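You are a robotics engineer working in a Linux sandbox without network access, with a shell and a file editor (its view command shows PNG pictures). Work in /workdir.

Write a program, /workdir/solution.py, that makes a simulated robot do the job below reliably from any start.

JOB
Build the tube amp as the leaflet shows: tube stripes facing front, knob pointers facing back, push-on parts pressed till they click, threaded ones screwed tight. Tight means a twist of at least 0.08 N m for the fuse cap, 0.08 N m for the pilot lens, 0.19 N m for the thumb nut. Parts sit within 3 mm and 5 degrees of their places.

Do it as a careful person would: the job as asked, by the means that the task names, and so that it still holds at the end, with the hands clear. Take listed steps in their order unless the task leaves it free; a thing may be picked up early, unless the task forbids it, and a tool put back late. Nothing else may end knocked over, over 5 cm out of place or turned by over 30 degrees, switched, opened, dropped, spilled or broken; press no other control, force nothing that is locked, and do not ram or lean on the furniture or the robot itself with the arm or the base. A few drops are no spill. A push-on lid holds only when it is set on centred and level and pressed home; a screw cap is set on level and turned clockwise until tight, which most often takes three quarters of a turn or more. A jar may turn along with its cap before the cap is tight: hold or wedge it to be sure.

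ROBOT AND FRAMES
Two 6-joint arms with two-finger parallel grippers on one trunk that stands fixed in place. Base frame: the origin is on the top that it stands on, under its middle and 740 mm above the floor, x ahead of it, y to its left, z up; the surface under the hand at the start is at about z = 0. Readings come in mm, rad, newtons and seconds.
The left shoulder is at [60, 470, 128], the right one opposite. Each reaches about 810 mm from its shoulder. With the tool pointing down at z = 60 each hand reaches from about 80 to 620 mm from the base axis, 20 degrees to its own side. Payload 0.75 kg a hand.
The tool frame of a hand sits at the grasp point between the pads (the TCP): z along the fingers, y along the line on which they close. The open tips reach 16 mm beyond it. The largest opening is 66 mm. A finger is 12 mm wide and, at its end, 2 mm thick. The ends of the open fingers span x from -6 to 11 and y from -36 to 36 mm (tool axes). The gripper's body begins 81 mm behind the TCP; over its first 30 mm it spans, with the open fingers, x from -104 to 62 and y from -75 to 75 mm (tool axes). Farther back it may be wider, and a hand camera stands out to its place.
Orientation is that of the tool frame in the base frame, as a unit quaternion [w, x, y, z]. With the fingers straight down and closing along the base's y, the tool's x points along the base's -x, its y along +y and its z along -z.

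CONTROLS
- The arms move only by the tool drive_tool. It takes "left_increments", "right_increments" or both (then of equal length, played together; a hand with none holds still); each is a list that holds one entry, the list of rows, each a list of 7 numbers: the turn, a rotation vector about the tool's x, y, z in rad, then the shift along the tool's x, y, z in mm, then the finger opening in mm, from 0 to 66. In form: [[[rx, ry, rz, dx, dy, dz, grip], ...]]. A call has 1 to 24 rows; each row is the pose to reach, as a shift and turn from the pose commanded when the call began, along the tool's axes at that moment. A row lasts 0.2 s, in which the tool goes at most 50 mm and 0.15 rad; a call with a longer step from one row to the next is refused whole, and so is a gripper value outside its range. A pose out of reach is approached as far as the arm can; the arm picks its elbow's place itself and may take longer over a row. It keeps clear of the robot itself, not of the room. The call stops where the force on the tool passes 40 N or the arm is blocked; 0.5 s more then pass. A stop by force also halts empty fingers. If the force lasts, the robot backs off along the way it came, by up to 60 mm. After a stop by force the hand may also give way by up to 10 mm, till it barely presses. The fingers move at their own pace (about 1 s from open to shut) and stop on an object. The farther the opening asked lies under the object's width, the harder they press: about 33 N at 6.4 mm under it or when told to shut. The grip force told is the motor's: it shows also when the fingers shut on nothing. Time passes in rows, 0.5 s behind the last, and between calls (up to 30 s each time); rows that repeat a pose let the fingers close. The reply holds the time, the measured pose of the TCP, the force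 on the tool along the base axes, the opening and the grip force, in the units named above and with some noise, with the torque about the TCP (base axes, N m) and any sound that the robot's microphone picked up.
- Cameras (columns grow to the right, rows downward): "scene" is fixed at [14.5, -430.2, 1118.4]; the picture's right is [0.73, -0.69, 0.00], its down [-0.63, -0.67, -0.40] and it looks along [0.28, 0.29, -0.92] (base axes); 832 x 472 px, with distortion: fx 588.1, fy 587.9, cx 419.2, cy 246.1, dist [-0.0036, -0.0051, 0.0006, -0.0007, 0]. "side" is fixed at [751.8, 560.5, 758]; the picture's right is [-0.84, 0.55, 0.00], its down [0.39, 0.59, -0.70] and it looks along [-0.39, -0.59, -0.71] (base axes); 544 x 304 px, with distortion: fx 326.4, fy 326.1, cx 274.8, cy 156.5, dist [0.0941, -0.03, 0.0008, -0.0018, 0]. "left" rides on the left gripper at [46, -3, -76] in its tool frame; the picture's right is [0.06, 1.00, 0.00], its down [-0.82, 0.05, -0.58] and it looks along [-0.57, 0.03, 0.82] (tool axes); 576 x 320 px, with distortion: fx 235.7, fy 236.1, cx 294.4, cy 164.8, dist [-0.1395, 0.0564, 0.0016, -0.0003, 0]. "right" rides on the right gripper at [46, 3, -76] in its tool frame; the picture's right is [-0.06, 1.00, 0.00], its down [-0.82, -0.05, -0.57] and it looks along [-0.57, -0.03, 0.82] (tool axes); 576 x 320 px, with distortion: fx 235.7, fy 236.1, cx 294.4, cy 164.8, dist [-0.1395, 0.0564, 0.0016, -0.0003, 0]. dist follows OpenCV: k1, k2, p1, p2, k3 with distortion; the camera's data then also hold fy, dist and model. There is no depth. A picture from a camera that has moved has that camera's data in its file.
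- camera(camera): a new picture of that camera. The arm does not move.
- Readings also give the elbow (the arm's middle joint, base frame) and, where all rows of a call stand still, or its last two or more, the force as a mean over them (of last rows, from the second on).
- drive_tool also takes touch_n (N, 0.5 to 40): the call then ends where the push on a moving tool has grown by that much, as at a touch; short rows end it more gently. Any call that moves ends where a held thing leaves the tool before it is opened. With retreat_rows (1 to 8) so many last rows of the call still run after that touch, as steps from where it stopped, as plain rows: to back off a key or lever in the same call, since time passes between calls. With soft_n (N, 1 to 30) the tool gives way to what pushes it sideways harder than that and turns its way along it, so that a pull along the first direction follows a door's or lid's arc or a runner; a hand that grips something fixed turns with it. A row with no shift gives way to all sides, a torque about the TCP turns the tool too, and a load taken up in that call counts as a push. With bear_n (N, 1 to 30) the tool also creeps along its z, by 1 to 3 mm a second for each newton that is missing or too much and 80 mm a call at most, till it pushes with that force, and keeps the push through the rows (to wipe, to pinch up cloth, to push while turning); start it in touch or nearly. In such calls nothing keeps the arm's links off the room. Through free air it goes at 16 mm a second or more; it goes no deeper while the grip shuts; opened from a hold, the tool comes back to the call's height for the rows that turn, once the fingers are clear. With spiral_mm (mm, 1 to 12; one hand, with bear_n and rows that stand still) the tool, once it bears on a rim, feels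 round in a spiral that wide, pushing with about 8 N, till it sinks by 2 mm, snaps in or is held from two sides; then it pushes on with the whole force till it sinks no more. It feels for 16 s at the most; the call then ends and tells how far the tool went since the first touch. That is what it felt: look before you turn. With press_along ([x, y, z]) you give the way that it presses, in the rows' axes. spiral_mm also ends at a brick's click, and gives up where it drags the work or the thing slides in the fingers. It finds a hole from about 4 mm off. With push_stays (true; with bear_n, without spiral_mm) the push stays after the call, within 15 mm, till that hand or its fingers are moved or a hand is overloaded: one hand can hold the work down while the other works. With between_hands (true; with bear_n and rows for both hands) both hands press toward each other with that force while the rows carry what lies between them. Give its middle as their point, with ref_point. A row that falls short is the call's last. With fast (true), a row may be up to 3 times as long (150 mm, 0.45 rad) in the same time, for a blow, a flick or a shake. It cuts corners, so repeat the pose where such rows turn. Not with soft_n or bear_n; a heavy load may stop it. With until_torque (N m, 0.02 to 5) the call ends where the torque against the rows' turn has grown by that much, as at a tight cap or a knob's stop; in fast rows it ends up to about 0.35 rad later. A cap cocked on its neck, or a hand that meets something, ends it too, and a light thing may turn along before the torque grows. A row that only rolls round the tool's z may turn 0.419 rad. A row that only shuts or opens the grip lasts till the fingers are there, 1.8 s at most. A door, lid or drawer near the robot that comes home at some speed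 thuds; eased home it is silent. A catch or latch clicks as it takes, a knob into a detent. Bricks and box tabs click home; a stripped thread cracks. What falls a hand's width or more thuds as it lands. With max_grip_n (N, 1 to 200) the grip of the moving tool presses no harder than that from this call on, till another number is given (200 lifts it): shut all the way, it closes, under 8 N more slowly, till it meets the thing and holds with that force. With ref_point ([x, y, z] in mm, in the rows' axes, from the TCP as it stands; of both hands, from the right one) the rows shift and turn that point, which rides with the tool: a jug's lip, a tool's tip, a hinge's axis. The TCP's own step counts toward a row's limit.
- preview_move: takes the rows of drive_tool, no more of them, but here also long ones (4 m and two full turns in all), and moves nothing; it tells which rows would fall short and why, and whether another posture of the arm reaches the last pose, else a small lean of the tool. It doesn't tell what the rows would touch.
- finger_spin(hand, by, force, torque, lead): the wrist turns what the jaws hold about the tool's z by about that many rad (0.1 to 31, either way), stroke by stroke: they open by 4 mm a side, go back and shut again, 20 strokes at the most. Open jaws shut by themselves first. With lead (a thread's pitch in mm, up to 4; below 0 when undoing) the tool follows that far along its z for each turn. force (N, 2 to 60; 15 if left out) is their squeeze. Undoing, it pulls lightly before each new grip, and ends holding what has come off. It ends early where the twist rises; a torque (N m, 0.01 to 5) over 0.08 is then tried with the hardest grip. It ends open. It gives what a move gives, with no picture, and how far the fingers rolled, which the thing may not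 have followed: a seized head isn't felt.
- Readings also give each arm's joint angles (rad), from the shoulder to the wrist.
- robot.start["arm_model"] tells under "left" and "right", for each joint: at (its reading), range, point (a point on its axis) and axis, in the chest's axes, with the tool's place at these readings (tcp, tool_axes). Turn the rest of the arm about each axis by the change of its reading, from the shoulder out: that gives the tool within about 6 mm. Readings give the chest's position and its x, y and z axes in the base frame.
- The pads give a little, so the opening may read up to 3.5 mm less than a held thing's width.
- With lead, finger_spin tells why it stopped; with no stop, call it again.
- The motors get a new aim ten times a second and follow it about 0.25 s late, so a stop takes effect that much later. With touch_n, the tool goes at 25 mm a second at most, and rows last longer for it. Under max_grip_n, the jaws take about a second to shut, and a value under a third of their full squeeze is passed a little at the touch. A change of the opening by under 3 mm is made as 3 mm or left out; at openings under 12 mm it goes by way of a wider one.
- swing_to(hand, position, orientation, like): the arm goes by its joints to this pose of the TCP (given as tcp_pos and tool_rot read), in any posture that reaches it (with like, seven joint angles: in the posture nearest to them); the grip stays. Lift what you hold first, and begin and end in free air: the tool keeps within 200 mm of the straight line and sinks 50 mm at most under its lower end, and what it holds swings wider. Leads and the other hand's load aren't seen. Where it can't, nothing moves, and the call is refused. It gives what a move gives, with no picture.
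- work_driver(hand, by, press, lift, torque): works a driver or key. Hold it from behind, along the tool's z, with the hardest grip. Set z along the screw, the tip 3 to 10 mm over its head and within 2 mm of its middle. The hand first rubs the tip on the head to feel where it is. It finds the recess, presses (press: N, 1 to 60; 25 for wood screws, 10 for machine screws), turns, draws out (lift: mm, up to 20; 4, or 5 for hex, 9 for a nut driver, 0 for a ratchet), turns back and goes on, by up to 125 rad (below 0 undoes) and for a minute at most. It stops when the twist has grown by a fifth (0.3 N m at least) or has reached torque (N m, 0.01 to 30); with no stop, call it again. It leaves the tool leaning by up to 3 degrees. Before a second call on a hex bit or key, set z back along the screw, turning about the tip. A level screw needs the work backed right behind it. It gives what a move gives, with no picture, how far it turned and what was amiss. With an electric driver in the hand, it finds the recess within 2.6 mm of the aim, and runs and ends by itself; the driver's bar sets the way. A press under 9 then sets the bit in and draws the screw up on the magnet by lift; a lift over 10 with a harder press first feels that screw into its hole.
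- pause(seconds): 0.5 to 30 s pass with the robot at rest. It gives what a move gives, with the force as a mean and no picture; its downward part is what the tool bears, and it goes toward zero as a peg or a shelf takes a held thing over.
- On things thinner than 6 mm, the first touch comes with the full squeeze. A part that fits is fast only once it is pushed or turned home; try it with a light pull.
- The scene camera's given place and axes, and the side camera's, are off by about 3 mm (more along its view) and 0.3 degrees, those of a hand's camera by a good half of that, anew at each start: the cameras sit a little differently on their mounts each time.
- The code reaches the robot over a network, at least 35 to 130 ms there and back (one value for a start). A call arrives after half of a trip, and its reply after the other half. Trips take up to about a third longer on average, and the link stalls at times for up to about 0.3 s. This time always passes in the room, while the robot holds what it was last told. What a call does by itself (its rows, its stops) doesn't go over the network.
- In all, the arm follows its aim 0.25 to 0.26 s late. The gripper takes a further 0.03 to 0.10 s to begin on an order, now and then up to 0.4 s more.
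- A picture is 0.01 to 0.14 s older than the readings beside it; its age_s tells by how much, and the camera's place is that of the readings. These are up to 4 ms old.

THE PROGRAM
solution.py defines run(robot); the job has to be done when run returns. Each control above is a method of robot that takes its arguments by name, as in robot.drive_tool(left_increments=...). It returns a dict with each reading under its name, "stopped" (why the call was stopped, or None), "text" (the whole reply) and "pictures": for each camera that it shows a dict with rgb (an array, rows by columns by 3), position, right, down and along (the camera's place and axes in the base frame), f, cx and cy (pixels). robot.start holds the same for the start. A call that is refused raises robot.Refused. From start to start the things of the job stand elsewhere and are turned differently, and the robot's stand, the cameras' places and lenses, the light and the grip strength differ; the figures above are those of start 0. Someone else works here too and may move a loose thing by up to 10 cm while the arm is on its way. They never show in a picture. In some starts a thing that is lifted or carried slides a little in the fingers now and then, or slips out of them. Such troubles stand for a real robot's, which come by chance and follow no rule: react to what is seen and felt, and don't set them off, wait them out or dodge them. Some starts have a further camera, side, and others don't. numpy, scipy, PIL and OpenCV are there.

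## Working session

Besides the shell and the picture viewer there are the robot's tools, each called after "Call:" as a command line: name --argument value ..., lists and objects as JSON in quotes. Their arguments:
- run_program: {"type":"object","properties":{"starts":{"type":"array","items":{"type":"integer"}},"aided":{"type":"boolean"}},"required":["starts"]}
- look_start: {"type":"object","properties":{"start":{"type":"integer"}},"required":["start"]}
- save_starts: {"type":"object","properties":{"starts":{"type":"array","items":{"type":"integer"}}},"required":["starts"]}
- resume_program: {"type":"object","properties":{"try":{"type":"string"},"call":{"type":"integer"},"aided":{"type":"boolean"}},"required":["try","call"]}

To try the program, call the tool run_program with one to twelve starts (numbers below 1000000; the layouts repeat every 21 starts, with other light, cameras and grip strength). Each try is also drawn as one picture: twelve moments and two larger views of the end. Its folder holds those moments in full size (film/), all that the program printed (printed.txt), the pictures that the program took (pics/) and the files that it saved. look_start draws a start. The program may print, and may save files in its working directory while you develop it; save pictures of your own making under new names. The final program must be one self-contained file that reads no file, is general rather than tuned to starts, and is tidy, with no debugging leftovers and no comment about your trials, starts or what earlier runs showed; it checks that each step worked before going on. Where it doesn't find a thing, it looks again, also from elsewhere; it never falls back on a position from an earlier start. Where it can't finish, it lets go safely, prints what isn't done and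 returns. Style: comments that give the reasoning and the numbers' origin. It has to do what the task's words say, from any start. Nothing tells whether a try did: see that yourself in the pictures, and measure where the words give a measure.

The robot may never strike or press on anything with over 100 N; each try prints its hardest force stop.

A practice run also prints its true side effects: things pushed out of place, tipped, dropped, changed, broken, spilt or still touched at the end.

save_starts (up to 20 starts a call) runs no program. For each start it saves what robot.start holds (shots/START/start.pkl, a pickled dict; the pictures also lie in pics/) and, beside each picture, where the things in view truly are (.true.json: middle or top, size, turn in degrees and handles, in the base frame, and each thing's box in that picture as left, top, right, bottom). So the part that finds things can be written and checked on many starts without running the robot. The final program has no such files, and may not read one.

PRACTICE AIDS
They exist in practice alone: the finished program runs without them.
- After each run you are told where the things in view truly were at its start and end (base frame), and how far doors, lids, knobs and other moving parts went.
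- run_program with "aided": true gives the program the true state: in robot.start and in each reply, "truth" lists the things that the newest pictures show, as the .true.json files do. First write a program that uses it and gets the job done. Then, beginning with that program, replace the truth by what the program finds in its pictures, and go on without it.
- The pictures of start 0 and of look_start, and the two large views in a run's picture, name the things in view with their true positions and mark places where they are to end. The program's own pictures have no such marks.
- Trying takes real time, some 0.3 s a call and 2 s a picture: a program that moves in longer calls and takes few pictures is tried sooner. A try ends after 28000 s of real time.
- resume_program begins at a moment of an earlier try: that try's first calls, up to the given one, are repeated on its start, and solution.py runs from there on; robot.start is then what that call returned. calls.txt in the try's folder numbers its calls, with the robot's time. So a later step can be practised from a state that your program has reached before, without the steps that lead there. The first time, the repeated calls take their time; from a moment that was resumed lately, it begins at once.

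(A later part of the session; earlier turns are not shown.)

```bash
cd /workdir && cat src/f_cell.py
```

```text
# ------------------------------------------------------------------------------------------------
# The work cell: what stands where, and ways through it
# ------------------------------------------------------------------------------------------------

TABLE = box((-150, 900), (-900, 900), (-100, 0))
# The stretch of table that the arms can work on.
FIELD_X, FIELD_Y = (80, 580), (-580, 505)
HALVES = ((10, FIELD_Y[1]), (FIELD_Y[0], -10))  # the left arm's share of it and the right arm's
TALLEST = 110  # no loose part is higher: a tube in its ring reaches 103


def rod(start, end, radius):
    middle = aligned(pose(np.add(start, end) / 2), np.subtract(end, start))
    return Solid(middle, np.array([radius, radius, norm(np.subtract(end, start)) / 2]), True)


class Cell:
    def __init__(self, robot):
        self.robot = robot
        self.arms = [Arm(robot, side) for side in ("left", "right")]
        self.random = np.random.default_rng(1)
        # The scene camera's pole rises from the origin; each arm stands on a foot under its shoulder.
        # The feet are taken as wide as the robot itself keeps its hands off them.
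        self.furniture = [TABLE, cylinder(0, 0, (0, 90), 55), rod((0, 0, 50), robot.start["pictures"]["scene"]["position"], 35)]
        self.furniture += [cylinder(*arm.shoulder[:2], zs, radius) for arm in self.arms for zs, radius in (((0, 90), 120), ((0, 130), 92))]
        self.chassis = Stand(CHASSIS, [CHASSIS_BODY, *CHASSIS_FITTINGS])
        self.boards = [Stand(TUBE_BOARD, [BOARD_BODY, *TUBE_BOARD_FITTINGS]), Stand(KNOB_BOARD, [BOARD_BODY, *KNOB_BOARD_FITTINGS])]
        self.leaflet = Stand(LEAFLET, [LEAFLET_BODY])
        self.seats, self.parts = chassis_seats(self.chassis), []
        self.unseen = [box(FIELD_X, FIELD_Y, (0, STUD_TOP)), box((480, 700), (-660, -170), (0, 300))]  # may hold things not yet found
        self.last_seen = {}  # by kind, where a missing part last was
        self.mistakes = []  # kind and place of what looked like a part only from afar

    def things(self, but=()):
        """The solids of all that stands on the table."""
        return [solid for thing in [self.chassis, *self.boards, self.leaflet, *self.parts] if thing not in but for solid in thing.solids()]

    def loose_solids(self, but=()):
        return [solid for part in self.parts if not part.seat and part not in but for solid in part.solids()]

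    def solids(self, arm, but=()):
        """All that this arm must keep clear of."""
        other = self.other(arm)
        joints = [place_of(frame) for frame in joint_frames(other.shoulder, other.joints)]
        links = [rod(joints[1], joints[2], 50), rod(joints[2], joints[4], 50), box((-105, 65), (-78, 78), (-230, TIP)).moved(other.tool)]
        return self.furniture + links + self.things([*but, arm.part])

    def gaps(self, arm, joints, opening, solids, load=None):
        """The least gap between the solids and the arm, its hand and its load (spheres in tool axes)."""
        spheres = hand_spheres(opening) if load is None else np.vstack([hand_spheres(opening), load])
        links, radii = arm_spheres(arm.shoulder, joints)
        return np.minimum(clearance(solids, apply(arm.tool_at(joints), spheres[:, :3]), spheres[:, 3]),
                          clearance(solids, links[..., 4:, :], radii[4:]))

    def route(self, arm, goal):
        """Joint angles, a row apart, on a free way to the goal. Ways grow from both ends, first upward and then
        at random, till two of them can be joined."""
        ends, solids = np.array([arm.joints, goal]), self.solids(arm)
        opening, load = (arm.width, arm.part.load) if arm.part else (max(arm.opening, arm.width), None)
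        outline = BODY_SPHERES[:, :3] if load is None else np.vstack([BODY_SPHERES, load])[:, :3]
        end_gaps = [(group, self.gaps(arm, ends, opening, group, load)) for group in (solids, self.unseen)]

        def leg(start, end):
            """Steps that move no part of the hand by much more than 12 mm."""
            points = apply(arm.tool_at(np.linspace(start, end, 13)), np.vstack([outline, TIP * Z]))
            return np.linspace(start, end, int(norm(np.diff(points, axis=0), axis=-1).max()) + 2)[1:]

        def free(start, end, boldness):
            """The hand strays some 10 mm from a fast path; near the ends it may be as close to things as it is there."""
            path = leg(start, end)
            allowance = 0.2 * (1 - boldness) * norm(place_of(arm.tool_at(path))[:, None] - place_of(arm.tool_at(ends)), axis=-1) - 1.5
            return all(np.all(self.gaps(arm, path, opening, group, load) >= np.minimum((gaps + allowance).min(1), 20 - 10 * boldness))
                       for group, gaps in end_gaps)

        def raised(joints, height):
            """The tool that much higher, or if that is out of reach, the wrist drawn in with its angles kept."""
            out = arm.joints_for(shift(z=height) @ arm.tool_at(joints))
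            if joint_slack(out) > 0 and np.abs(out - joints).max() < 0.8:
                return out
            return np.clip(joints + height / 400 * np.array([0, -1, 0, 0, np.cos(joints[3]), 0]), JOINT_LOW, JOINT_HIGH)

        def stops():
            trees = [[[end]] for end in ends]
            if free(*ends, 0):
                return ends
            for n in range(400):
                tree, others, boldness = trees[n % 2], trees[1 - n % 2], min(n / 150, 1)
                if n < 8:
                    way, stop = tree[-1], raised(tree[-1][-1], 45)
                else:
                    way = tree[self.random.integers(len(tree))]
                    stop = raised(way[-1], self.random.uniform(0, 80)) + self.random.normal(0, self.random.uniform(0.02, 0.4), 6)
                if joint_slack(stop) >= 0 and free(way[-1], stop, boldness):
                    tree.append(way + [stop])
                    for other in sorted(others, key=lambda other: norm(other[-1] - stop))[:4]:
                        if free(stop, other[-1], boldness):
                            return (tree[-1] + other[::-1])[::1 - 2 * (n % 2)]
            raise Trouble(f"no free way for the {arm.side} arm")

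        way = stops()
        path = np.vstack([leg(start, end) for start, end in zip(way, way[1:])])
        # Three steps make a row in the open, one near things.
        row = np.cumsum(1 / np.clip(self.gaps(arm, path, opening, solids, load) // 8, 1, 3) + 1e-6).astype(int)
        return path[np.r_[np.diff(row, prepend=0)[:-1] > 0, True]]

    def travel(self, arm, joints):
        stopped = arm.follow(self.route(arm, joints), rest=1)
        if stopped or norm(place_of(arm.tool - arm.tool_at(joints))) > 30:
            raise Trouble(f"the {arm.side} arm was stopped on its way: {stopped or 'out of reach'}")

    def other(self, arm):
        return self.arms[1 - self.arms.index(arm)]

    def park(self, arm):
        """Beside its own foot an arm is out of the other's way and out of the scene camera's view of the table."""
        joints = arm.joints_for(shift(200, np.sign(arm.shoulder[1]) * 560, 300) @ HAND_DOWN)
        if np.abs(joints - arm.joints).max() > 0.15:
            self.travel(arm, joints)

    def viewpoints(self, arm, targets, distances, tilts, count=150):
        """Free postures that aim the hand's camera at one of the targets, from a distance and at an angle from
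        straight above within these bounds. Gives their joint angles and camera poses."""
        n, random = 8000, self.random
        about = turn(Z, random.uniform(0, 2 * np.pi, n))
        cameras = about @ turn(Y, rad(random.uniform(*tilts, n))) @ turn(Z, random.uniform(0, 2 * np.pi, n)) @ HAND_DOWN
        aim = cameras[:, :3, :3] @ unit(np.array([0, -0.25, 1]))  # the fingers cover part of the picture's lower half
        cameras[:, :3, 3] = random.choice(np.reshape(targets, (-1, 3)), n) - aim * random.uniform(*distances, (n, 1))
        joints = arm.joints_for(cameras @ inv(arm.mount))
        keep = np.flatnonzero(joint_slack(joints) > 0.03)[:3 * count]
        if len(keep):
            keep = keep[self.gaps(arm, joints[keep], arm.opening, self.solids(arm) + self.unseen) >= 18][:count]
        return joints[keep], cameras[keep]

    def look_from_best(self, arm, joints, merits):
        """Takes a picture from the posture of the highest merit, less a little for the way there."""
        for i in np.argsort(0.1 * np.abs(joints - arm.joints).max(1) - merits)[:8]:
            try:
                self.travel(arm, joints[i])
                return self.look(arm)
            except Trouble:
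                continue
        raise Trouble(f"the {arm.side} arm finds no place to look from")

    def look(self, arm):
        """A picture by the hand's camera. Where it shows the chassis, that tells the arm's errors and
        how far the chassis has slid: a Kalman update of both."""
        view, chassis = arm.picture(), self.chassis
        if arm.part:
            arm.part.move(arm.tool @ arm.part.hold)

        def seen_through_errors():
            """The twist of the chassis that the picture would show for each error and each slide."""
            lever = carried(place_of(chassis.frame) - place_of(arm.tool @ arm.mount))
            return np.hstack([-lever @ arm.error_slopes(), np.eye(6)]), lever

        slopes, lever = seen_through_errors()
        doubt, unmodelled = block_diag(arm.doubt, chassis.doubt), lever @ VIEW_ERROR @ lever.T
        prior = slopes @ doubt @ slopes.T + unmodelled
        found = fit(view, CHASSIS, chassis.frame, 2 * prior, self.things()[1:])
        # Right fits hit 60 to 90 percent of the marks, wrong ones under 40.
        view.tracked = found is not None and found.hits >= 40 and found.share >= 0.5
        if view.tracked:
            seen, noise = found.alone(chassis.frame, 2 * prior)
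            noise += unmodelled + spread((0.25, 0.25, 0.05), 0.15)  # a model error, as for all things
            seen, errors, frame, change = inv(view.frame) @ nudged(chassis.frame, seen), arm.errors, chassis.frame, np.zeros(24)
            for _ in range(2):
                slopes, _ = seen_through_errors()
                gain = doubt @ slopes.T @ inv(slopes @ doubt @ slopes.T + noise)
                change = gain @ (twist_between(chassis.frame, arm.tool @ arm.mount @ seen) + slopes @ change)
                arm.errors, chassis.frame = errors + change[:18], nudged(frame, change[18:])
            doubt = (np.eye(24) - gain @ slopes) @ doubt
            arm.doubt, chassis.doubt = doubt[:18, :18], doubt[18:, 18:]
            arm.locate(view)
            for part in self.parts:
                if part is arm.part:
                    part.move(arm.tool @ part.hold)
                elif part.seat:
                    part.move(chassis.frame @ inv(frame) @ part.frame)
        return view

    def slid(self):
        """Allows for the chassis having slid a little under a push."""
        self.chassis.doubt = self.chassis.doubt + spread((0, 0, 0.15), (0.4, 0.4, 0))

    def calibrate(self, arm):
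        """Looks at the chassis from the postures that tell most about the arm's errors. Gives the views."""
        targets = apply(self.chassis.frame, grid((-120, 120), (-70, 40), 10).reshape(-1, 3) + PLATE * Z)
        joints, _ = self.viewpoints(arm, targets, (170, 300), (0, 50))
        views = []
        while sum(view.tracked for view in views) < 7:  # after seven the next view is foreseen within 0.5 mm
            if len(views) > 14:
                raise Trouble(f"the {arm.side} camera does not make out the chassis")
            news = [np.linalg.slogdet(np.eye(6) + inv(4 * VIEW_ERROR) @ slopes @ arm.doubt @ slopes.T)[1]
                    for slopes in map(arm.error_slopes, joints)]
            views.append(self.look_from_best(arm, joints, 0.4 * np.array(news)))
            joints = joints[np.abs(joints - arm.joints).max(1) > 0.15]
        return views

    def survey(self, arm, xs, ys, times=3):
        """Takes pictures till the table within these bounds has been seen so many times from near, as far as the arm can."""
        def sighted(camera):
            """Marks the points that lie in the picture's upper part or between the fingers."""
            x, y, z = np.moveaxis((points - camera[..., None, :3, 3]) @ camera[..., :3, :3], -1, 0)
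            steep = camera[..., None, 2, 3] > 0.62 * np.sqrt(x * x + y * y + z * z)
            return steep & (z < 380) & (y > -0.62 * z) & (np.abs(x) < 1.1 * z) & ((y < -0.12 * z) | (y < 0.6 * z) & (np.abs(x) < 0.25 * z))

        points = self.places(xs, ys)[::5, ::5].reshape(-1, 3)
        points = points[clearance(self.obstacles(self.parts), points[:, None] + 10 * Z, 0) > 0]
        joints, cameras = self.viewpoints(arm, points, (210, 310), (0, 35), 300)
        sights, views = sighted(cameras), []
        wanted = times * sights.any(0).astype(float)
        while len(views) < 5 * times and len(joints) and (wanted > 0).mean() > 0.04:
            merits = (sights * wanted ** 2).sum(1)
            views.append(self.look_from_best(arm, joints, 3 * merits / merits.max()))
            wanted = np.maximum(wanted - sighted(views[-1].frame), 0)
            fresh = norm(place_of(cameras) - views[-1].eye, axis=1) > 70
            joints, cameras, sights = joints[fresh], cameras[fresh], sights[fresh]
        return views

    def scene_views(self):
        for arm in self.arms:
            self.park(arm)
        return [View(self.robot.camera(camera="scene")["pictures"]["scene"], "scene")]

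    def get_to_know(self):
        """Finds chassis and boards in the scene camera's picture, learns the arms' errors and finds the parts."""
        scene = self.scene_views()
        self.chassis.search(scene, (180, 480), (-200, 120))
        self.chassis.doubt = np.zeros((6, 6))  # it defines the world till it is touched
        self.boards[0].search(scene, (240, 440), (140, 360))
        self.boards[1].search(scene, (240, 440), (-480, -280))
        self.unseen[0] = box(FIELD_X, FIELD_Y, (0, TALLEST))
        views = []
        for arm, ys in zip(self.arms, HALVES):
            fresh = self.calibrate(arm) + self.survey(arm, FIELD_X, ys)
            self.park(arm)
            for view in fresh:
                arm.locate(view)
            views += fresh
        self.leaflet.search([view for view in views if view.eye[1] < -150], (460, 580), (-480, -340), (-16, 17))
        self.find_parts(KINDS.values(), views, FIELD_X, FIELD_Y)
        self.unseen = []
        lens = KINDS["pilot lens"]  # if it hides its dome, the fuse cap may have been taken for it
        if not all(self.inspect(part) for part in list(self.parts) if part.kind is lens):
            self.look_for(lens)

    def follow_stands(self):
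        """Finds out by the scene camera whether someone has moved the chassis or a board, with all that is on it."""
        scene = self.scene_views()
        for stand in (self.chassis, *self.boards):
            (x, y, _), yaw, moved = place_of(stand.frame), np.degrees(yaw_of(stand.frame)), Stand(stand.shape, stand.body)
            stayed = moved.search(scene, (x - 4, x + 4), (y - 4, y + 4), (yaw, yaw + 1))
            if moved.search(scene, (x - 112, x + 112), (y - 112, y + 112), (yaw - 40, yaw + 41)) > 1.3 * stayed:
                for part in self.parts:
                    if stand.solids()[0].distance(part.core * [1, 1, 0] + Z) < 0:
                        part.move(moved.frame @ inv(stand.frame) @ part.frame)
                stand.frame, stand.doubt = moved.frame, moved.doubt

    def missing(self, kind):
        return kind.count - sum(part.kind is kind for part in self.parts)

    def look_for(self, kind):
        """Surveys the table till no part of this kind is missing: first round the place where one was last seen."""
        areas, place = [(FIELD_X, FIELD_Y)], self.last_seen.pop(kind, None)
        if place is not None:  # it may have been moved by 100 mm, or have rolled
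            areas.insert(0, (np.clip(place[0] + [-130, 130], *FIELD_X), np.clip(place[1] + [-130, 130], *FIELD_Y)))
        for xs, ys in areas:
            if not self.missing(kind):
                return
            views, known = [], self.unseen
            self.unseen = known + [box(xs, ys, (0, TALLEST))]
            try:
                for arm, half in zip(self.arms, HALVES):
                    if np.ptp(np.clip(ys, *half)) > 10:
                        self.park(self.other(arm))
                        views += self.survey(arm, xs, np.clip(ys, *half))
            finally:
                self.unseen = known
            for _ in range(2 if xs is not FIELD_X else 4):
                for part in self.find_parts([kind], views, xs, ys) if self.missing(kind) else ():
                    self.inspect(part)

    def places(self, xs, ys):
        """A grid of the places within these bounds on which something may rest."""
        places = grid(xs, ys, 4)
        for stand in (*self.boards, self.chassis):
            body = stand.solids()[0]
            places[body.distance(places + Z) < 0, 2] = 2 * body.half[2]
        return places

    def rings(self, kind):
        """The seats in which the boards hold parts of this kind."""
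        tubes, knobs = self.boards
        rings = {"small tube": (tubes, SMALL_RINGS, 10.5, 6), "power tube": (tubes, BIG_RINGS, 10, 14), "rectifier": (tubes, BIG_RINGS, 10, 14),
                 "fuse cap": (knobs, [FUSE_RING], 8.7, 21), "pilot lens": (knobs, [LENS_RING], 9, 7), "guard": (knobs, [(0, -60)], 20, 0)}
        board, places, height, depth = rings.get(kind.name, (None, [], 0, 0))
        return [Seat(kind, board, shift(*at, height), (depth,) * (depth > 0), 2) for at in places]

    def sockets(self, kind):
        """All seats in which a loose part of this kind may stand."""
        return self.rings(kind) + [seat for seat in self.seats if seat.kind is kind and not seat.fast]

    def obstacles(self, but=()):
        """The solids in which no part can be: all but the tops that it may rest on."""
        fittings = [solid for board in self.boards for solid in board.solids()[1:]]
        return self.furniture[1:] + fittings + self.things([*but, *self.boards])

    def find_parts(self, kinds, views, xs, ys):
        """Adds the parts of these kinds that are missing from the list, as far as the views show them within the bounds. Gives them."""
        for stand in (*self.boards, self.leaflet):
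            for view in views:
                if norm(view.eye - place_of(stand.frame)) < 450:
                    stand.refine(view, self.things([stand]))
        places, known = self.places(xs, ys), len(self.parts)
        weights = view_weights(views, places + 15 * Z, self.things())

        def plausibility(kind, frame):
            """Parts are laid out on their board, and what has proved a mistake is tried again only for want of anything better."""
            core = apply(frame, [kind.core * Z])[0]
            astray = self.boards[kind.board].solids()[0].distance(core) > 130
            return 0.75 ** astray * 0.6 ** sum(kind is mistaken and norm(place - core) < 15 for mistaken, place in self.mistakes)

        for kind in filter(self.missing, kinds):
            homes = [seat.frame for seat in self.sockets(kind) if seat.part or seat not in self.seats]
            fixed = self.furniture + kind.apart_from(self.things([part for part in self.parts if not part.seat]), homes)
            found = seek(kind, views, places, weights, fixed + self.loose_solids(), homes, self.random)
            for score, frame in sorted(((score * plausibility(kind, frame), frame) for score, frame in found), key=lambda find: -find[0]):
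                if self.missing(kind) and score > 0.25 and kind.fits_among(self.loose_solids(), frame, 5):
                    self.parts.append(Part(kind, frame))
        return self.parts[known:]

    def look_closely(self, arm, part, earlier):
        """A picture of the part from near, from another side than the earlier ones and so that its ends and mark show."""
        joints, cameras = self.viewpoints(arm, part.core, (125, 190), (0, 66))
        eyes, others = place_of(cameras), [solid for solid in self.things([part]) if solid.half.min() > 5]

        def hidden(points, eyes):
            return np.array([np.any([solid.hides(points, eye, 3) for solid in others], 0) for eye in eyes], bool).reshape(len(eyes), len(points))

        def mark_shown(eyes):
            """For each eye and each spin of the part: whether the mark would show."""
            frames = part.frame @ turn(Z, rad(np.arange(0, 360, 15)))
            middles = apply(frames, [part.kind.shape.mark[:, :3].mean(0)])[:, 0]
            return part.kind.shape.shows_mark(apply(inv(frames), eyes), 0.45).T & ~hidden(middles, eyes) & (middles[:, 2] > part.core[2] - 45)

        sights = unit(eyes - part.core)
        apart = np.min([angle_between(sights, view.eye - part.core) for view in earlier] + [np.full(len(eyes), rad(55))], 0)
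        slant = np.abs(np.sin(2 * angle_between(sights, axis_of(part.frame))))
        covered = hidden(apply(part.frame, np.r_[part.kind.spheres[:, :3], [part.kind.core * Z]]), eyes).mean(1)
        merits = 2 * apart + slant - 4 * covered - norm(eyes - part.core, axis=1) / 150
        if isinstance(part.shape, Marked):
            merits += 1.5 * mark_shown(eyes)[:, 0]
        elif part.kind.marked:
            merits += 6 * (mark_shown(eyes) & ~mark_shown(np.reshape([view.eye for view in earlier], (-1, 3))).any(0)).mean(1)
        return self.look_from_best(arm, joints, merits)

    def nearest_arm(self, point):
        return min(self.arms, key=lambda arm: norm(point - arm.shoulder))

    def examine(self, part, views):
        """Finds the part's pose in close views. Gives its likeness plus the share of its edges that are hit, by how much
        it beats every quite different pose, and how clearly its mark shows."""
        kind, others = part.kind, self.things([part])
        places = self.places(*(part.core[:2, None] + [-8, 8]))
        solids = [TABLE] + kind.apart_from(others, [part.frame] + [seat.frame for seat in self.sockets(kind) if seat.holds(part)])
        found = seek(kind, views, places, view_weights(views, places + 15 * Z, others), solids, [part.frame], self.random)
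        score, frame = found[0]
        rival = max([other for other, way in found if axis_of(way) @ axis_of(frame) < 0.5], default=0)
        part.frame, part.doubt, part.shape = frame, spread(4, 2), kind.shape
        share = np.median([part.refine(view, others) or 0 for view in views])
        mark = part.find_mark(views, others) if kind.marked else 1
        if kind.marked and part.oriented:
            for view in views:
                part.refine(view, others)
        return score + share, score - rival, mark

    def inspect(self, part):
        """Takes close pictures till the part's pose is beyond doubt. Says whether it is there, and else drops it from the list."""
        arm = self.nearest_arm(part.core)
        self.park(self.other(arm))
        views = [self.look_closely(arm, part, [])]
        while len(views) < 5:
            views.append(self.look_closely(arm, part, views))
            score, lead, mark = self.examine(part, views)
            clear = lead > 0.05 and mark > 0.65 or len(views) > 3 and part.oriented
            if clear and score > part.kind.clutter + 0.15 or len(views) > 2 and score < 0.8:
                break
        if score < part.kind.clutter:
            self.mistakes.append((part.kind, part.core))
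        if self.is_twin(part, views, score):
            return False
        if score < part.kind.clutter:
            self.unseen += part.solids() if score > 0.85 else []  # something may be there all the same
            self.lose(part)
            return False
        part.straighten()
        part.sure = True
        return True

    def is_twin(self, part, views, score):
        """Whether the close views show the part's twin rather than itself. If so, the two change names in the list."""
        kind = KINDS.get(part.kind.twin)
        listed = [other for other in self.parts if other.kind is kind]
        if not kind or part.sure or any(other.sure for other in listed):
            return False
        twin, rest = part.taken_for(kind), [other for other in self.parts if other not in (part, *listed)]
        self.parts[self.parts.index(part)] = twin
        twin.sure = self.examine(twin, views)[0] > max(score, kind.clutter)
        self.parts = rest + ([twin] + [other.taken_for(part.kind) for other in listed] if twin.sure else [part] + listed)
        return twin.sure

    def lose(self, part):
        self.parts.remove(part)
        self.last_seen[part.kind], part.seat = part.core, None
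```

```bash
cd /workdir && cat src/e_things.py
```

```text
# ------------------------------------------------------------------------------------------------
# Things: finding them in pictures and keeping track of them
# ------------------------------------------------------------------------------------------------

MODEL_ERROR = spread(0.3, 0.15)  # edges are never quite where a model has them
SIZE_ERROR = 0.015  # blur makes dark things look smaller and light ones larger, and so misleads on their distance


def grid(xs, ys, step):
    """Rows and columns of points on the table."""
    return np.stack(np.meshgrid(np.arange(xs[0], xs[1] + 1e-6, step), np.arange(ys[0], ys[1] + 1e-6, step), [0.0]), -1)[:, :, 0]


class Thing:
    """Something rigid, with its pose and the covariance of that pose's twist."""

    def __init__(self, shape, body, frame=None, doubt=None):
        self.shape, self.body, self.frame, self.doubt = shape, body, frame, doubt

    def solids(self):
        return [] if self.frame is None else [solid.moved(self.frame) for solid in self.body]

    def refine(self, view, solids, view_doubt=None):
        """A Kalman update from one picture. Gives the share of the thing's marks that were hit, or None if it isn't in view."""
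        lever = carried(place_of(self.frame) - view.eye)
        outer = lever @ (view.doubt if view_doubt is None else view_doubt) @ lever.T + MODEL_ERROR
        sight = np.r_[0, 0, 0, place_of(self.frame) - view.eye]
        outer += np.outer(sight, sight) * SIZE_ERROR ** 2
        prior = 2 * (self.doubt + outer)
        found = fit(view, self.shape, self.frame, prior, solids)
        if found is not None and found.share >= 0.5:
            twist, noise = found.alone(self.frame, prior)
            gain = self.doubt @ inv(self.doubt + noise + outer)
            self.frame, self.doubt = nudged(self.frame, gain @ twist), (np.eye(6) - gain) @ self.doubt
        return found and found.share


class Stand(Thing):
    """The chassis, a board or the leaflet: it stands flat on the table and may slide when it is pushed."""

    def search(self, views, xs, ys, yaws=(0, 360)):
        """Tries every place and turn within these bounds, then the best ones more finely."""
        def best(places, yaws, blur):
            results = []
            for yaw in yaws:
                scores = evidence(views, self.shape, pose(places) @ turn(Z, yaw), np.ones((len(views), len(places))), blur)
                results.append((scores.max(), yaw, places[scores.argmax()]))
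            return sorted(results, key=lambda result: -result[0])

        rough, near = best(grid(xs, ys, 8).reshape(-1, 3), rad(np.arange(*yaws, 4)), 2.0), grid((-8, 8), (-8, 8), 2).reshape(-1, 3)
        score, yaw, place = max((best(place + near, yaw + rad(np.arange(-3, 3.1)), 1.0)[0] for _, yaw, place in rough[:8]),
                                key=lambda result: result[0])
        self.frame, self.doubt = pose(place) @ turn(Z, yaw), spread((0.1, 0.1, 1.5), (6, 6, 0.4))
        return score


@dataclass(eq=False)
class Kind:
    name: str
    count: int
    board: int  # on which of the two it is laid out
    core: float  # the height of a point deep in the part ...
    paint: str  # ... that shows this paint from every side
    sections: tuple  # its bulk as cylinders: z from, z to, radius
    rests: tuple  # the angles of its axis from the vertical at which it can lie
    grips: tuple  # where along it the fingers may take it
    width: float  # between the fingers
    clutter: float = 0.96  # the most that rings, shadows and glints score as this part in close pictures
    twin: str = ""  # what it may be taken for from afar

    def __post_init__(self):
        self.shape = SHAPES[self.name]
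        self.round = isinstance(self.shape, Turned)
        self.body = [cylinder(0, 0, (low, high), radius) for low, high, radius in self.sections] if self.round else [GUARD_BODY]
        self.height = self.sections[-1][1]
        self.marked = self.round and self.shape.mark is not None
        self.size = max(self.core, self.height - self.core, self.sections[-1][2])
        # Spheres that fill it: rows of x, y, z and radius.
        if self.round:
            rows = []
            for low, high, radius in self.sections:
                small = min(radius, (high - low) / 2)
                around = np.unique((ring(0, 0, 0, radius - small, count=8)[:, :2]).round(3), axis=0)
                rows += [(*at, z, small) for z in np.linspace(low + small, high - small, int((high - low - 1) / small)) for at in around]
            self.spheres = np.array(rows)
        else:
            self.spheres = np.array([(x, y, 4, 4) for x in np.linspace(-114, 114, 20) for y in (-19, 0, 19)])
        # The tool's poses on it, by grip and by spin about its axis. A grip is a place on the part, a lean of the
        # hand about the line on which the fingers close, and a depth between the fingers.
        places = [h * Z for h in self.grips] if self.round else [(x, 0, 4) for x in self.grips]
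        ways = list(itertools.product(places, range(-150, 151, 15)))
        if self.round and self.height < 40:  # where a small part stands on its head, the tips must stay off the table
            ways += itertools.product([(self.height - 11) * Z], range(135, 226, 15))
        grips = np.array([pose(place) @ turn(Y, rad(lean)) @ HAND_DOWN @ shift(-PAD, 0, -depth) for place, lean in ways for depth in (5, 10)])
        self.opening, self.spins = self.width + 10, 36 if self.round else 2
        hand = hand_spheres(self.opening)
        grips = grips[clearance(self.body, apply(grips, hand[:, :3]), hand[:, 3]) > 2.5]
        self.grasps = self.spun(np.arange(self.spins)) @ grips[:, None]

    def spun(self, steps):
        return turn(Z, steps * 2 * np.pi / self.spins)

    def fits_among(self, solids, frames, slack):
        """Whether a part in these poses is clear of the solids."""
        return clearance(solids, apply(frames, self.spheres[:, :3]), self.spheres[:, 3]) > -slack

    def apart_from(self, solids, frames):
        """Those of the solids that a part in none of these poses stands in or over."""
        return [solid for solid in solids if all(self.fits_among([solid], frame, 3) for frame in frames)]

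    def rest_height(self, pitch):
        """How high the core is when the part rests on a flat top at this angle."""
        return max((self.core - z) * np.cos(pitch) + radius * np.sin(pitch) for low, high, radius in self.sections for z in (low, high))


# In the order of the search: what is told apart most easily comes first and then stands in the way of mistakes.
ANY_WAY = (0, 60, 90, 120, 150, 180)
KINDS = {kind.name: kind for kind in (
    Kind("shield", 3, 0, 31, "red", ((0, 62, 14.8),), (0, 90, 180), (50, 40, 30), 28.6),
    Kind("capacitor", 2, 0, 38, "blue", ((0, 76, 14),), (0, 90, 180), (64, 52, 38), 28),
    Kind("thumb nut", 2, 1, 9, "brass", ((0, 4, 7), (4, 14, 12.8)), (0, 90, 180), (9, 11), 25.6),
    Kind("guard", 1, 1, 8, "grey", ((0, 8, 118),), (0,), (-50, -25, 0, 25, 50), 46),
    Kind("rectifier", 1, 0, 56, "dark", ((0, 14, 9), (14, 34, 16), (34, 85, 14.4)), (0, 90), (62, 52, 44), 28.8),
    Kind("power tube", 2, 0, 60, "dark", ((0, 14, 9), (14, 34, 16), (34, 93, 14.4)), (0, 90), (70, 58, 44), 28.8),
    Kind("small tube", 3, 0, 46, "grey", ((0, 7, 6), (7, 55, 10.5)), (0, 90), (38, 30), 21),
    Kind("knob", 3, 1, 11, "grey", ((0, 18, 11.5),), (0, 95, 180), (9, 12), 21.4, clutter=1.2),
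    Kind("pilot lens", 1, 1, 15, "green", ((0, 7, 6), (7, 18, 11.7), (18, 24.6, 5)), ANY_WAY, (12.5,), 23.4, twin="fuse cap"),
    Kind("fuse cap", 1, 1, 28, "grey", ((0, 21.3, 3), (21.3, 35, 12.1)), ANY_WAY[1:], (28,), 24.2, twin="pilot lens"),
)}


class Part(Thing):
    def __init__(self, kind, frame):
        super().__init__(kind.shape, kind.body, frame, spread(4, 2))
        self.kind = kind
        self.sure = False  # whether close pictures have shown that it is of this kind
        self.hold = None  # its pose in the tool's frame while it is held
        self.seat = None  # where it has been set in on the chassis
        self.way_back = None  # the move that puts it where it was taken from

    @property
    def core(self):
        return place_of(self.frame) + self.kind.core * axis_of(self.frame)

    @property
    def oriented(self):
        """Whether its turn about its axis is known, as far as that matters."""
        return not self.kind.marked or isinstance(self.shape, Marked)

    @property
    def load(self):
        """Its spheres in the axes of the tool that holds it."""
        return np.c_[apply(self.hold, self.kind.spheres[:, :3]), self.kind.spheres[:, 3]]

    def taken_for(self, kind):
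        """A part of another kind in its place."""
        return Part(kind, self.frame @ shift(z=self.kind.core - kind.core))

    def straighten(self):
        """What stands or lies nearly straight does so exactly: the table tells that better than the pictures."""
        axis = axis_of(self.frame)
        for rest in (Z, -Z, unit(axis * [1, 1, 0])):
            if angle_between(axis, rest) < rad(4):
                self.frame = aligned(self.frame @ shift(z=self.kind.core), rest) @ shift(z=-self.kind.core)

    def move(self, frame):
        turned = np.kron(np.eye(2), frame[:3, :3] @ self.frame[:3, :3].T)
        self.frame, self.doubt = frame, turned @ self.doubt @ turned.T

    def loosen(self, degrees, mm, frame=None):
        """Allows for a turn and a shift that no picture has shown yet: about the core, or along the axes of a frame."""
        frame = pose(self.core) if frame is None else frame
        lever = carried(place_of(self.frame - frame)) @ np.kron(np.eye(2), frame[:3, :3])
        self.doubt = self.doubt + lever @ spread(degrees, mm) @ lever.T

    def find_mark(self, views, solids):
        """Turns the pose about the part's axis till the stripe or pointer meets the pictures'. Gives how well it does, up to 1."""
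        shape = self.kind.shape
        frames = self.frame @ turn(Z, rad(np.arange(0, 360, 2)))
        total, count = 0, 0.3
        for view in views:
            uv, across = view.normals(shape.mark, inv(frames) @ view.frame)
            seen = shape.shows_mark(apply(inv(frames), [view.eye])[:, 0]) & view.sees(apply(frames, shape.mark[:, :3]), solids).all(1)
            # Both of its edges must be there, for one alone may be a highlight's.
            total += seen * view.agreement(view.slopes(0.8), uv, across, shape.mark[:, 6]).reshape(len(frames), 2, -1).mean(2).min(1)
            count += seen
        best = np.argmax(total / count)
        if (total / count)[best] > 0.35:  # true marks reach 0.6 to 0.8
            self.frame, self.shape = frames[best], Marked(shape)
            self.doubt[:3, :3] += np.outer(axis_of(self.frame), axis_of(self.frame)) * rad(3) ** 2
        return (total / count)[best]


@dataclass(eq=False)
class Seat:
    """Where a part is to go: a socket of the chassis, a ring of a board, or just a place on the table."""
    kind: Kind
    stand: Stand
    spot: np.ndarray  # the part's pose in the stand's frame once it is home
    rims: tuple = ()  # how high above home it is where it has to get past an edge, from the top down
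    play: float = 0.0  # how high it stays till it is pressed or screwed home
    torque: float = 0.0  # in N m, if it is screwed in
    part: Part = None
    fast: bool = False

    @property
    def depth(self):
        return max(self.rims, default=0)

    @property
    def filled(self):
        return self.part is not None and self.part.seat is self

    @property
    def frame(self):
        return self.spot if self.stand is None else self.stand.frame @ self.spot

    def holds(self, part):
        """Whether the part stands in it, if only loosely."""
        x, y, z = place_of(inv(self.frame) @ part.frame)
        return np.hypot(x, y) < 6 and z < self.depth + 4 and axis_of(part.frame)[2] > 0.85


def chassis_seats(chassis):
    """The leaflet's steps 2 to 9, in its order. Heights are those of the part's lower end: at home, and at each edge that it must get past."""
    rows = [("fuse cap", [FUSE_AT], 57.7, [FUSE_TOP], 4, 0.08),
            ("pilot lens", [LENS_AT], 59, [LENS_TOP], 4, 0.08),
            ("knob", KNOBS_AT, 59, [SHAFT_TOP], 1, 0),
            ("small tube", SMALL_AT, 58.5, [SMALL_TOP], 1, 0),
            ("shield", SMALL_AT, 56, [110, SMALL_TOP], 2, 0),
            ("capacitor", CLAMPS_AT, 56, [CLAMP_TOP], 1, 0),
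            ("power tube", OCTALS_AT[:2], 57, [OCTAL_TOP], 1, 0),
            ("rectifier", OCTALS_AT[2:], 57, [OCTAL_TOP], 1, 0),
            ("guard", [(0, 0)], POST_TOP, [STUD_TOP], 0, 0),
            ("thumb nut", POSTS_AT, 168, [STUD_TOP], 4, 0.19)]
    return [Seat(KINDS[name], chassis, shift(*at, home), tuple(np.subtract(rims, home)), play, torque)
            for name, places, home, rims, play, torque in rows for at in places]


def evidence(views, shape, frames, weights, blur):
    """The likeness over all views. A view counts by its weight; what few views show counts less."""
    total, count = np.zeros(len(frames)), np.full(len(frames), 0.3)
    for view, weight in zip(views, weights):
        some = weight > 0
        if some.any():
            score, share = likeness(view, shape, frames[some], blur)
            total[some] += weight[some] * share * score
            count[some] += weight[some] * share
    return total / count


def view_weights(views, points, solids):
    """How much each view tells about each point: nothing if it is hidden or far, and less from beyond 300 mm."""
    big, weights = [solid for solid in solids if solid.half.min() > 12], []
    for view in views:
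        weight = np.minimum(300 / norm(points - view.eye, axis=-1), 1) ** 2
        weight[weight < 0.45] = 0
        weight[weight > 0] *= view.sees(points[weight > 0], big)
        weights.append(weight)
    return np.array(weights)


def promising(kind, views, cores, weights):
    """How promising each place for a core is: all views should show its paint there, among edges of every direction."""
    total = 0
    for view, weight in zip(views, weights):
        slopes, scale = view.slopes(1.3).astype(np.float32), min(0.5 * kind.size, 12) * view.focal[0] / 300
        xx, xy, yy = (cv2.GaussianBlur(slopes[..., i] * slopes[..., j], (0, 0), scale) for i, j in ((0, 0), (0, 1), (1, 1)))
        corner = np.sqrt(np.maximum(xx + yy - (kind.size < 30) * np.hypot(xx - yy, 2 * xy), 0))  # a long part's edges are parallel
        painted = cv2.GaussianBlur((view.paints >> PAINTS.index(kind.paint) & 1).astype(np.float32), (0, 0), 2)
        total = total + weight * view.lookup(corner * (0.15 + painted ** 2), view.project(cores))
    return total / (weights.sum(0) + 0.5)


def seek(kind, views, places, weights, solids, guesses, random):
    """Seeks parts of a kind that rest on a grid of places, clear of the solids, or near one of the guessed poses.
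    The weights are those of view_weights for the places. Gives scores and poses, the best first."""
    to_origin = shift(z=-kind.core)
    heights = np.array([kind.rest_height(pitch) for pitch in rad(kind.rests)])
    starts = [(frame @ inv(to_origin), view_weights(views, apply(frame, [kind.core * Z]), solids)[:, 0]) for frame in guesses]
    for pitch, height, promise in zip(rad(kind.rests), heights, promising(kind, views, places + heights[:, None, None, None] * Z, weights[:, None])):
        cores = places + height * Z
        promise[promise > 0] *= clearance(solids, cores[promise > 0][:, None], 0) > 3
        promise *= promise >= 0.6 * cv2.dilate(promise, np.ones((9, 9)))  # so that one bold thing can't take all tries
        best = np.unravel_index(np.argsort(-promise, None)[:min(int(6000 / kind.size), np.count_nonzero(promise))], promise.shape)
        turns = 1 if kind.round and np.sin(pitch) < 0.01 else int(kind.size)
        frames = (pose(cores[best][:, None]) @ turn(Z, np.arange(turns) * 2 * np.pi / turns) @ turn(Y, pitch)).reshape(-1, 4, 4)
        tried = np.repeat(weights[:, best[0], best[1]], turns, 1)
        scores = evidence(views, kind.shape, frames @ to_origin, tried, 2.0)
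        left = kind.fits_among(solids, frames @ to_origin, 6 if kind.round else 30)
        for _ in range(4 + 3 * kind.count):
            if left.any():
                i = np.flatnonzero(left)[scores[left].argmax()]
                starts.append((frames[i], tried[:, i]))
                left &= (norm(place_of(frames) - place_of(frames[i]), axis=1) > 12) | (axis_of(frames) @ axis_of(frames[i]) < 0)
    if not starts:
        return []

    # Each start climbs by random steps that get smaller.
    frames, weights = (np.array(column) for column in zip(*starts))
    for step, blur in ((2.0, 2.0), (2.0, 2.0), (1.5, 2.0), (1.5, 1.3), (1.0, 1.3), (0.7, 1.0), (0.4, 1.0)):
        twists = random.normal(0, step * np.r_[np.array([0.7, 0.7, 1]) / kind.size, 1, 1, 0.7], (len(frames), 40, 6))
        # Along its length a long part looks much the same, the guard even from stripe to stripe.
        twists[:, 20:, 3:] += frames[:, None, :3, 2 * kind.round] * random.normal(0, step * kind.size / 12, (len(frames), 20, 1))
        twists[:, 0] = 0
        tried = nudged(frames[:, None], twists)
        scores = evidence(views, kind.shape, tried.reshape(-1, 4, 4) @ to_origin, np.repeat(weights.T, 40, 1), blur).reshape(-1, 40)
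        scores -= ~kind.fits_among(solids, tried @ to_origin, 4)
        frames, scores = tried[np.arange(len(frames)), scores.argmax(1)], scores.max(1)
    return [(scores[i], frames[i] @ to_origin) for i in np.argsort(-scores)]
```

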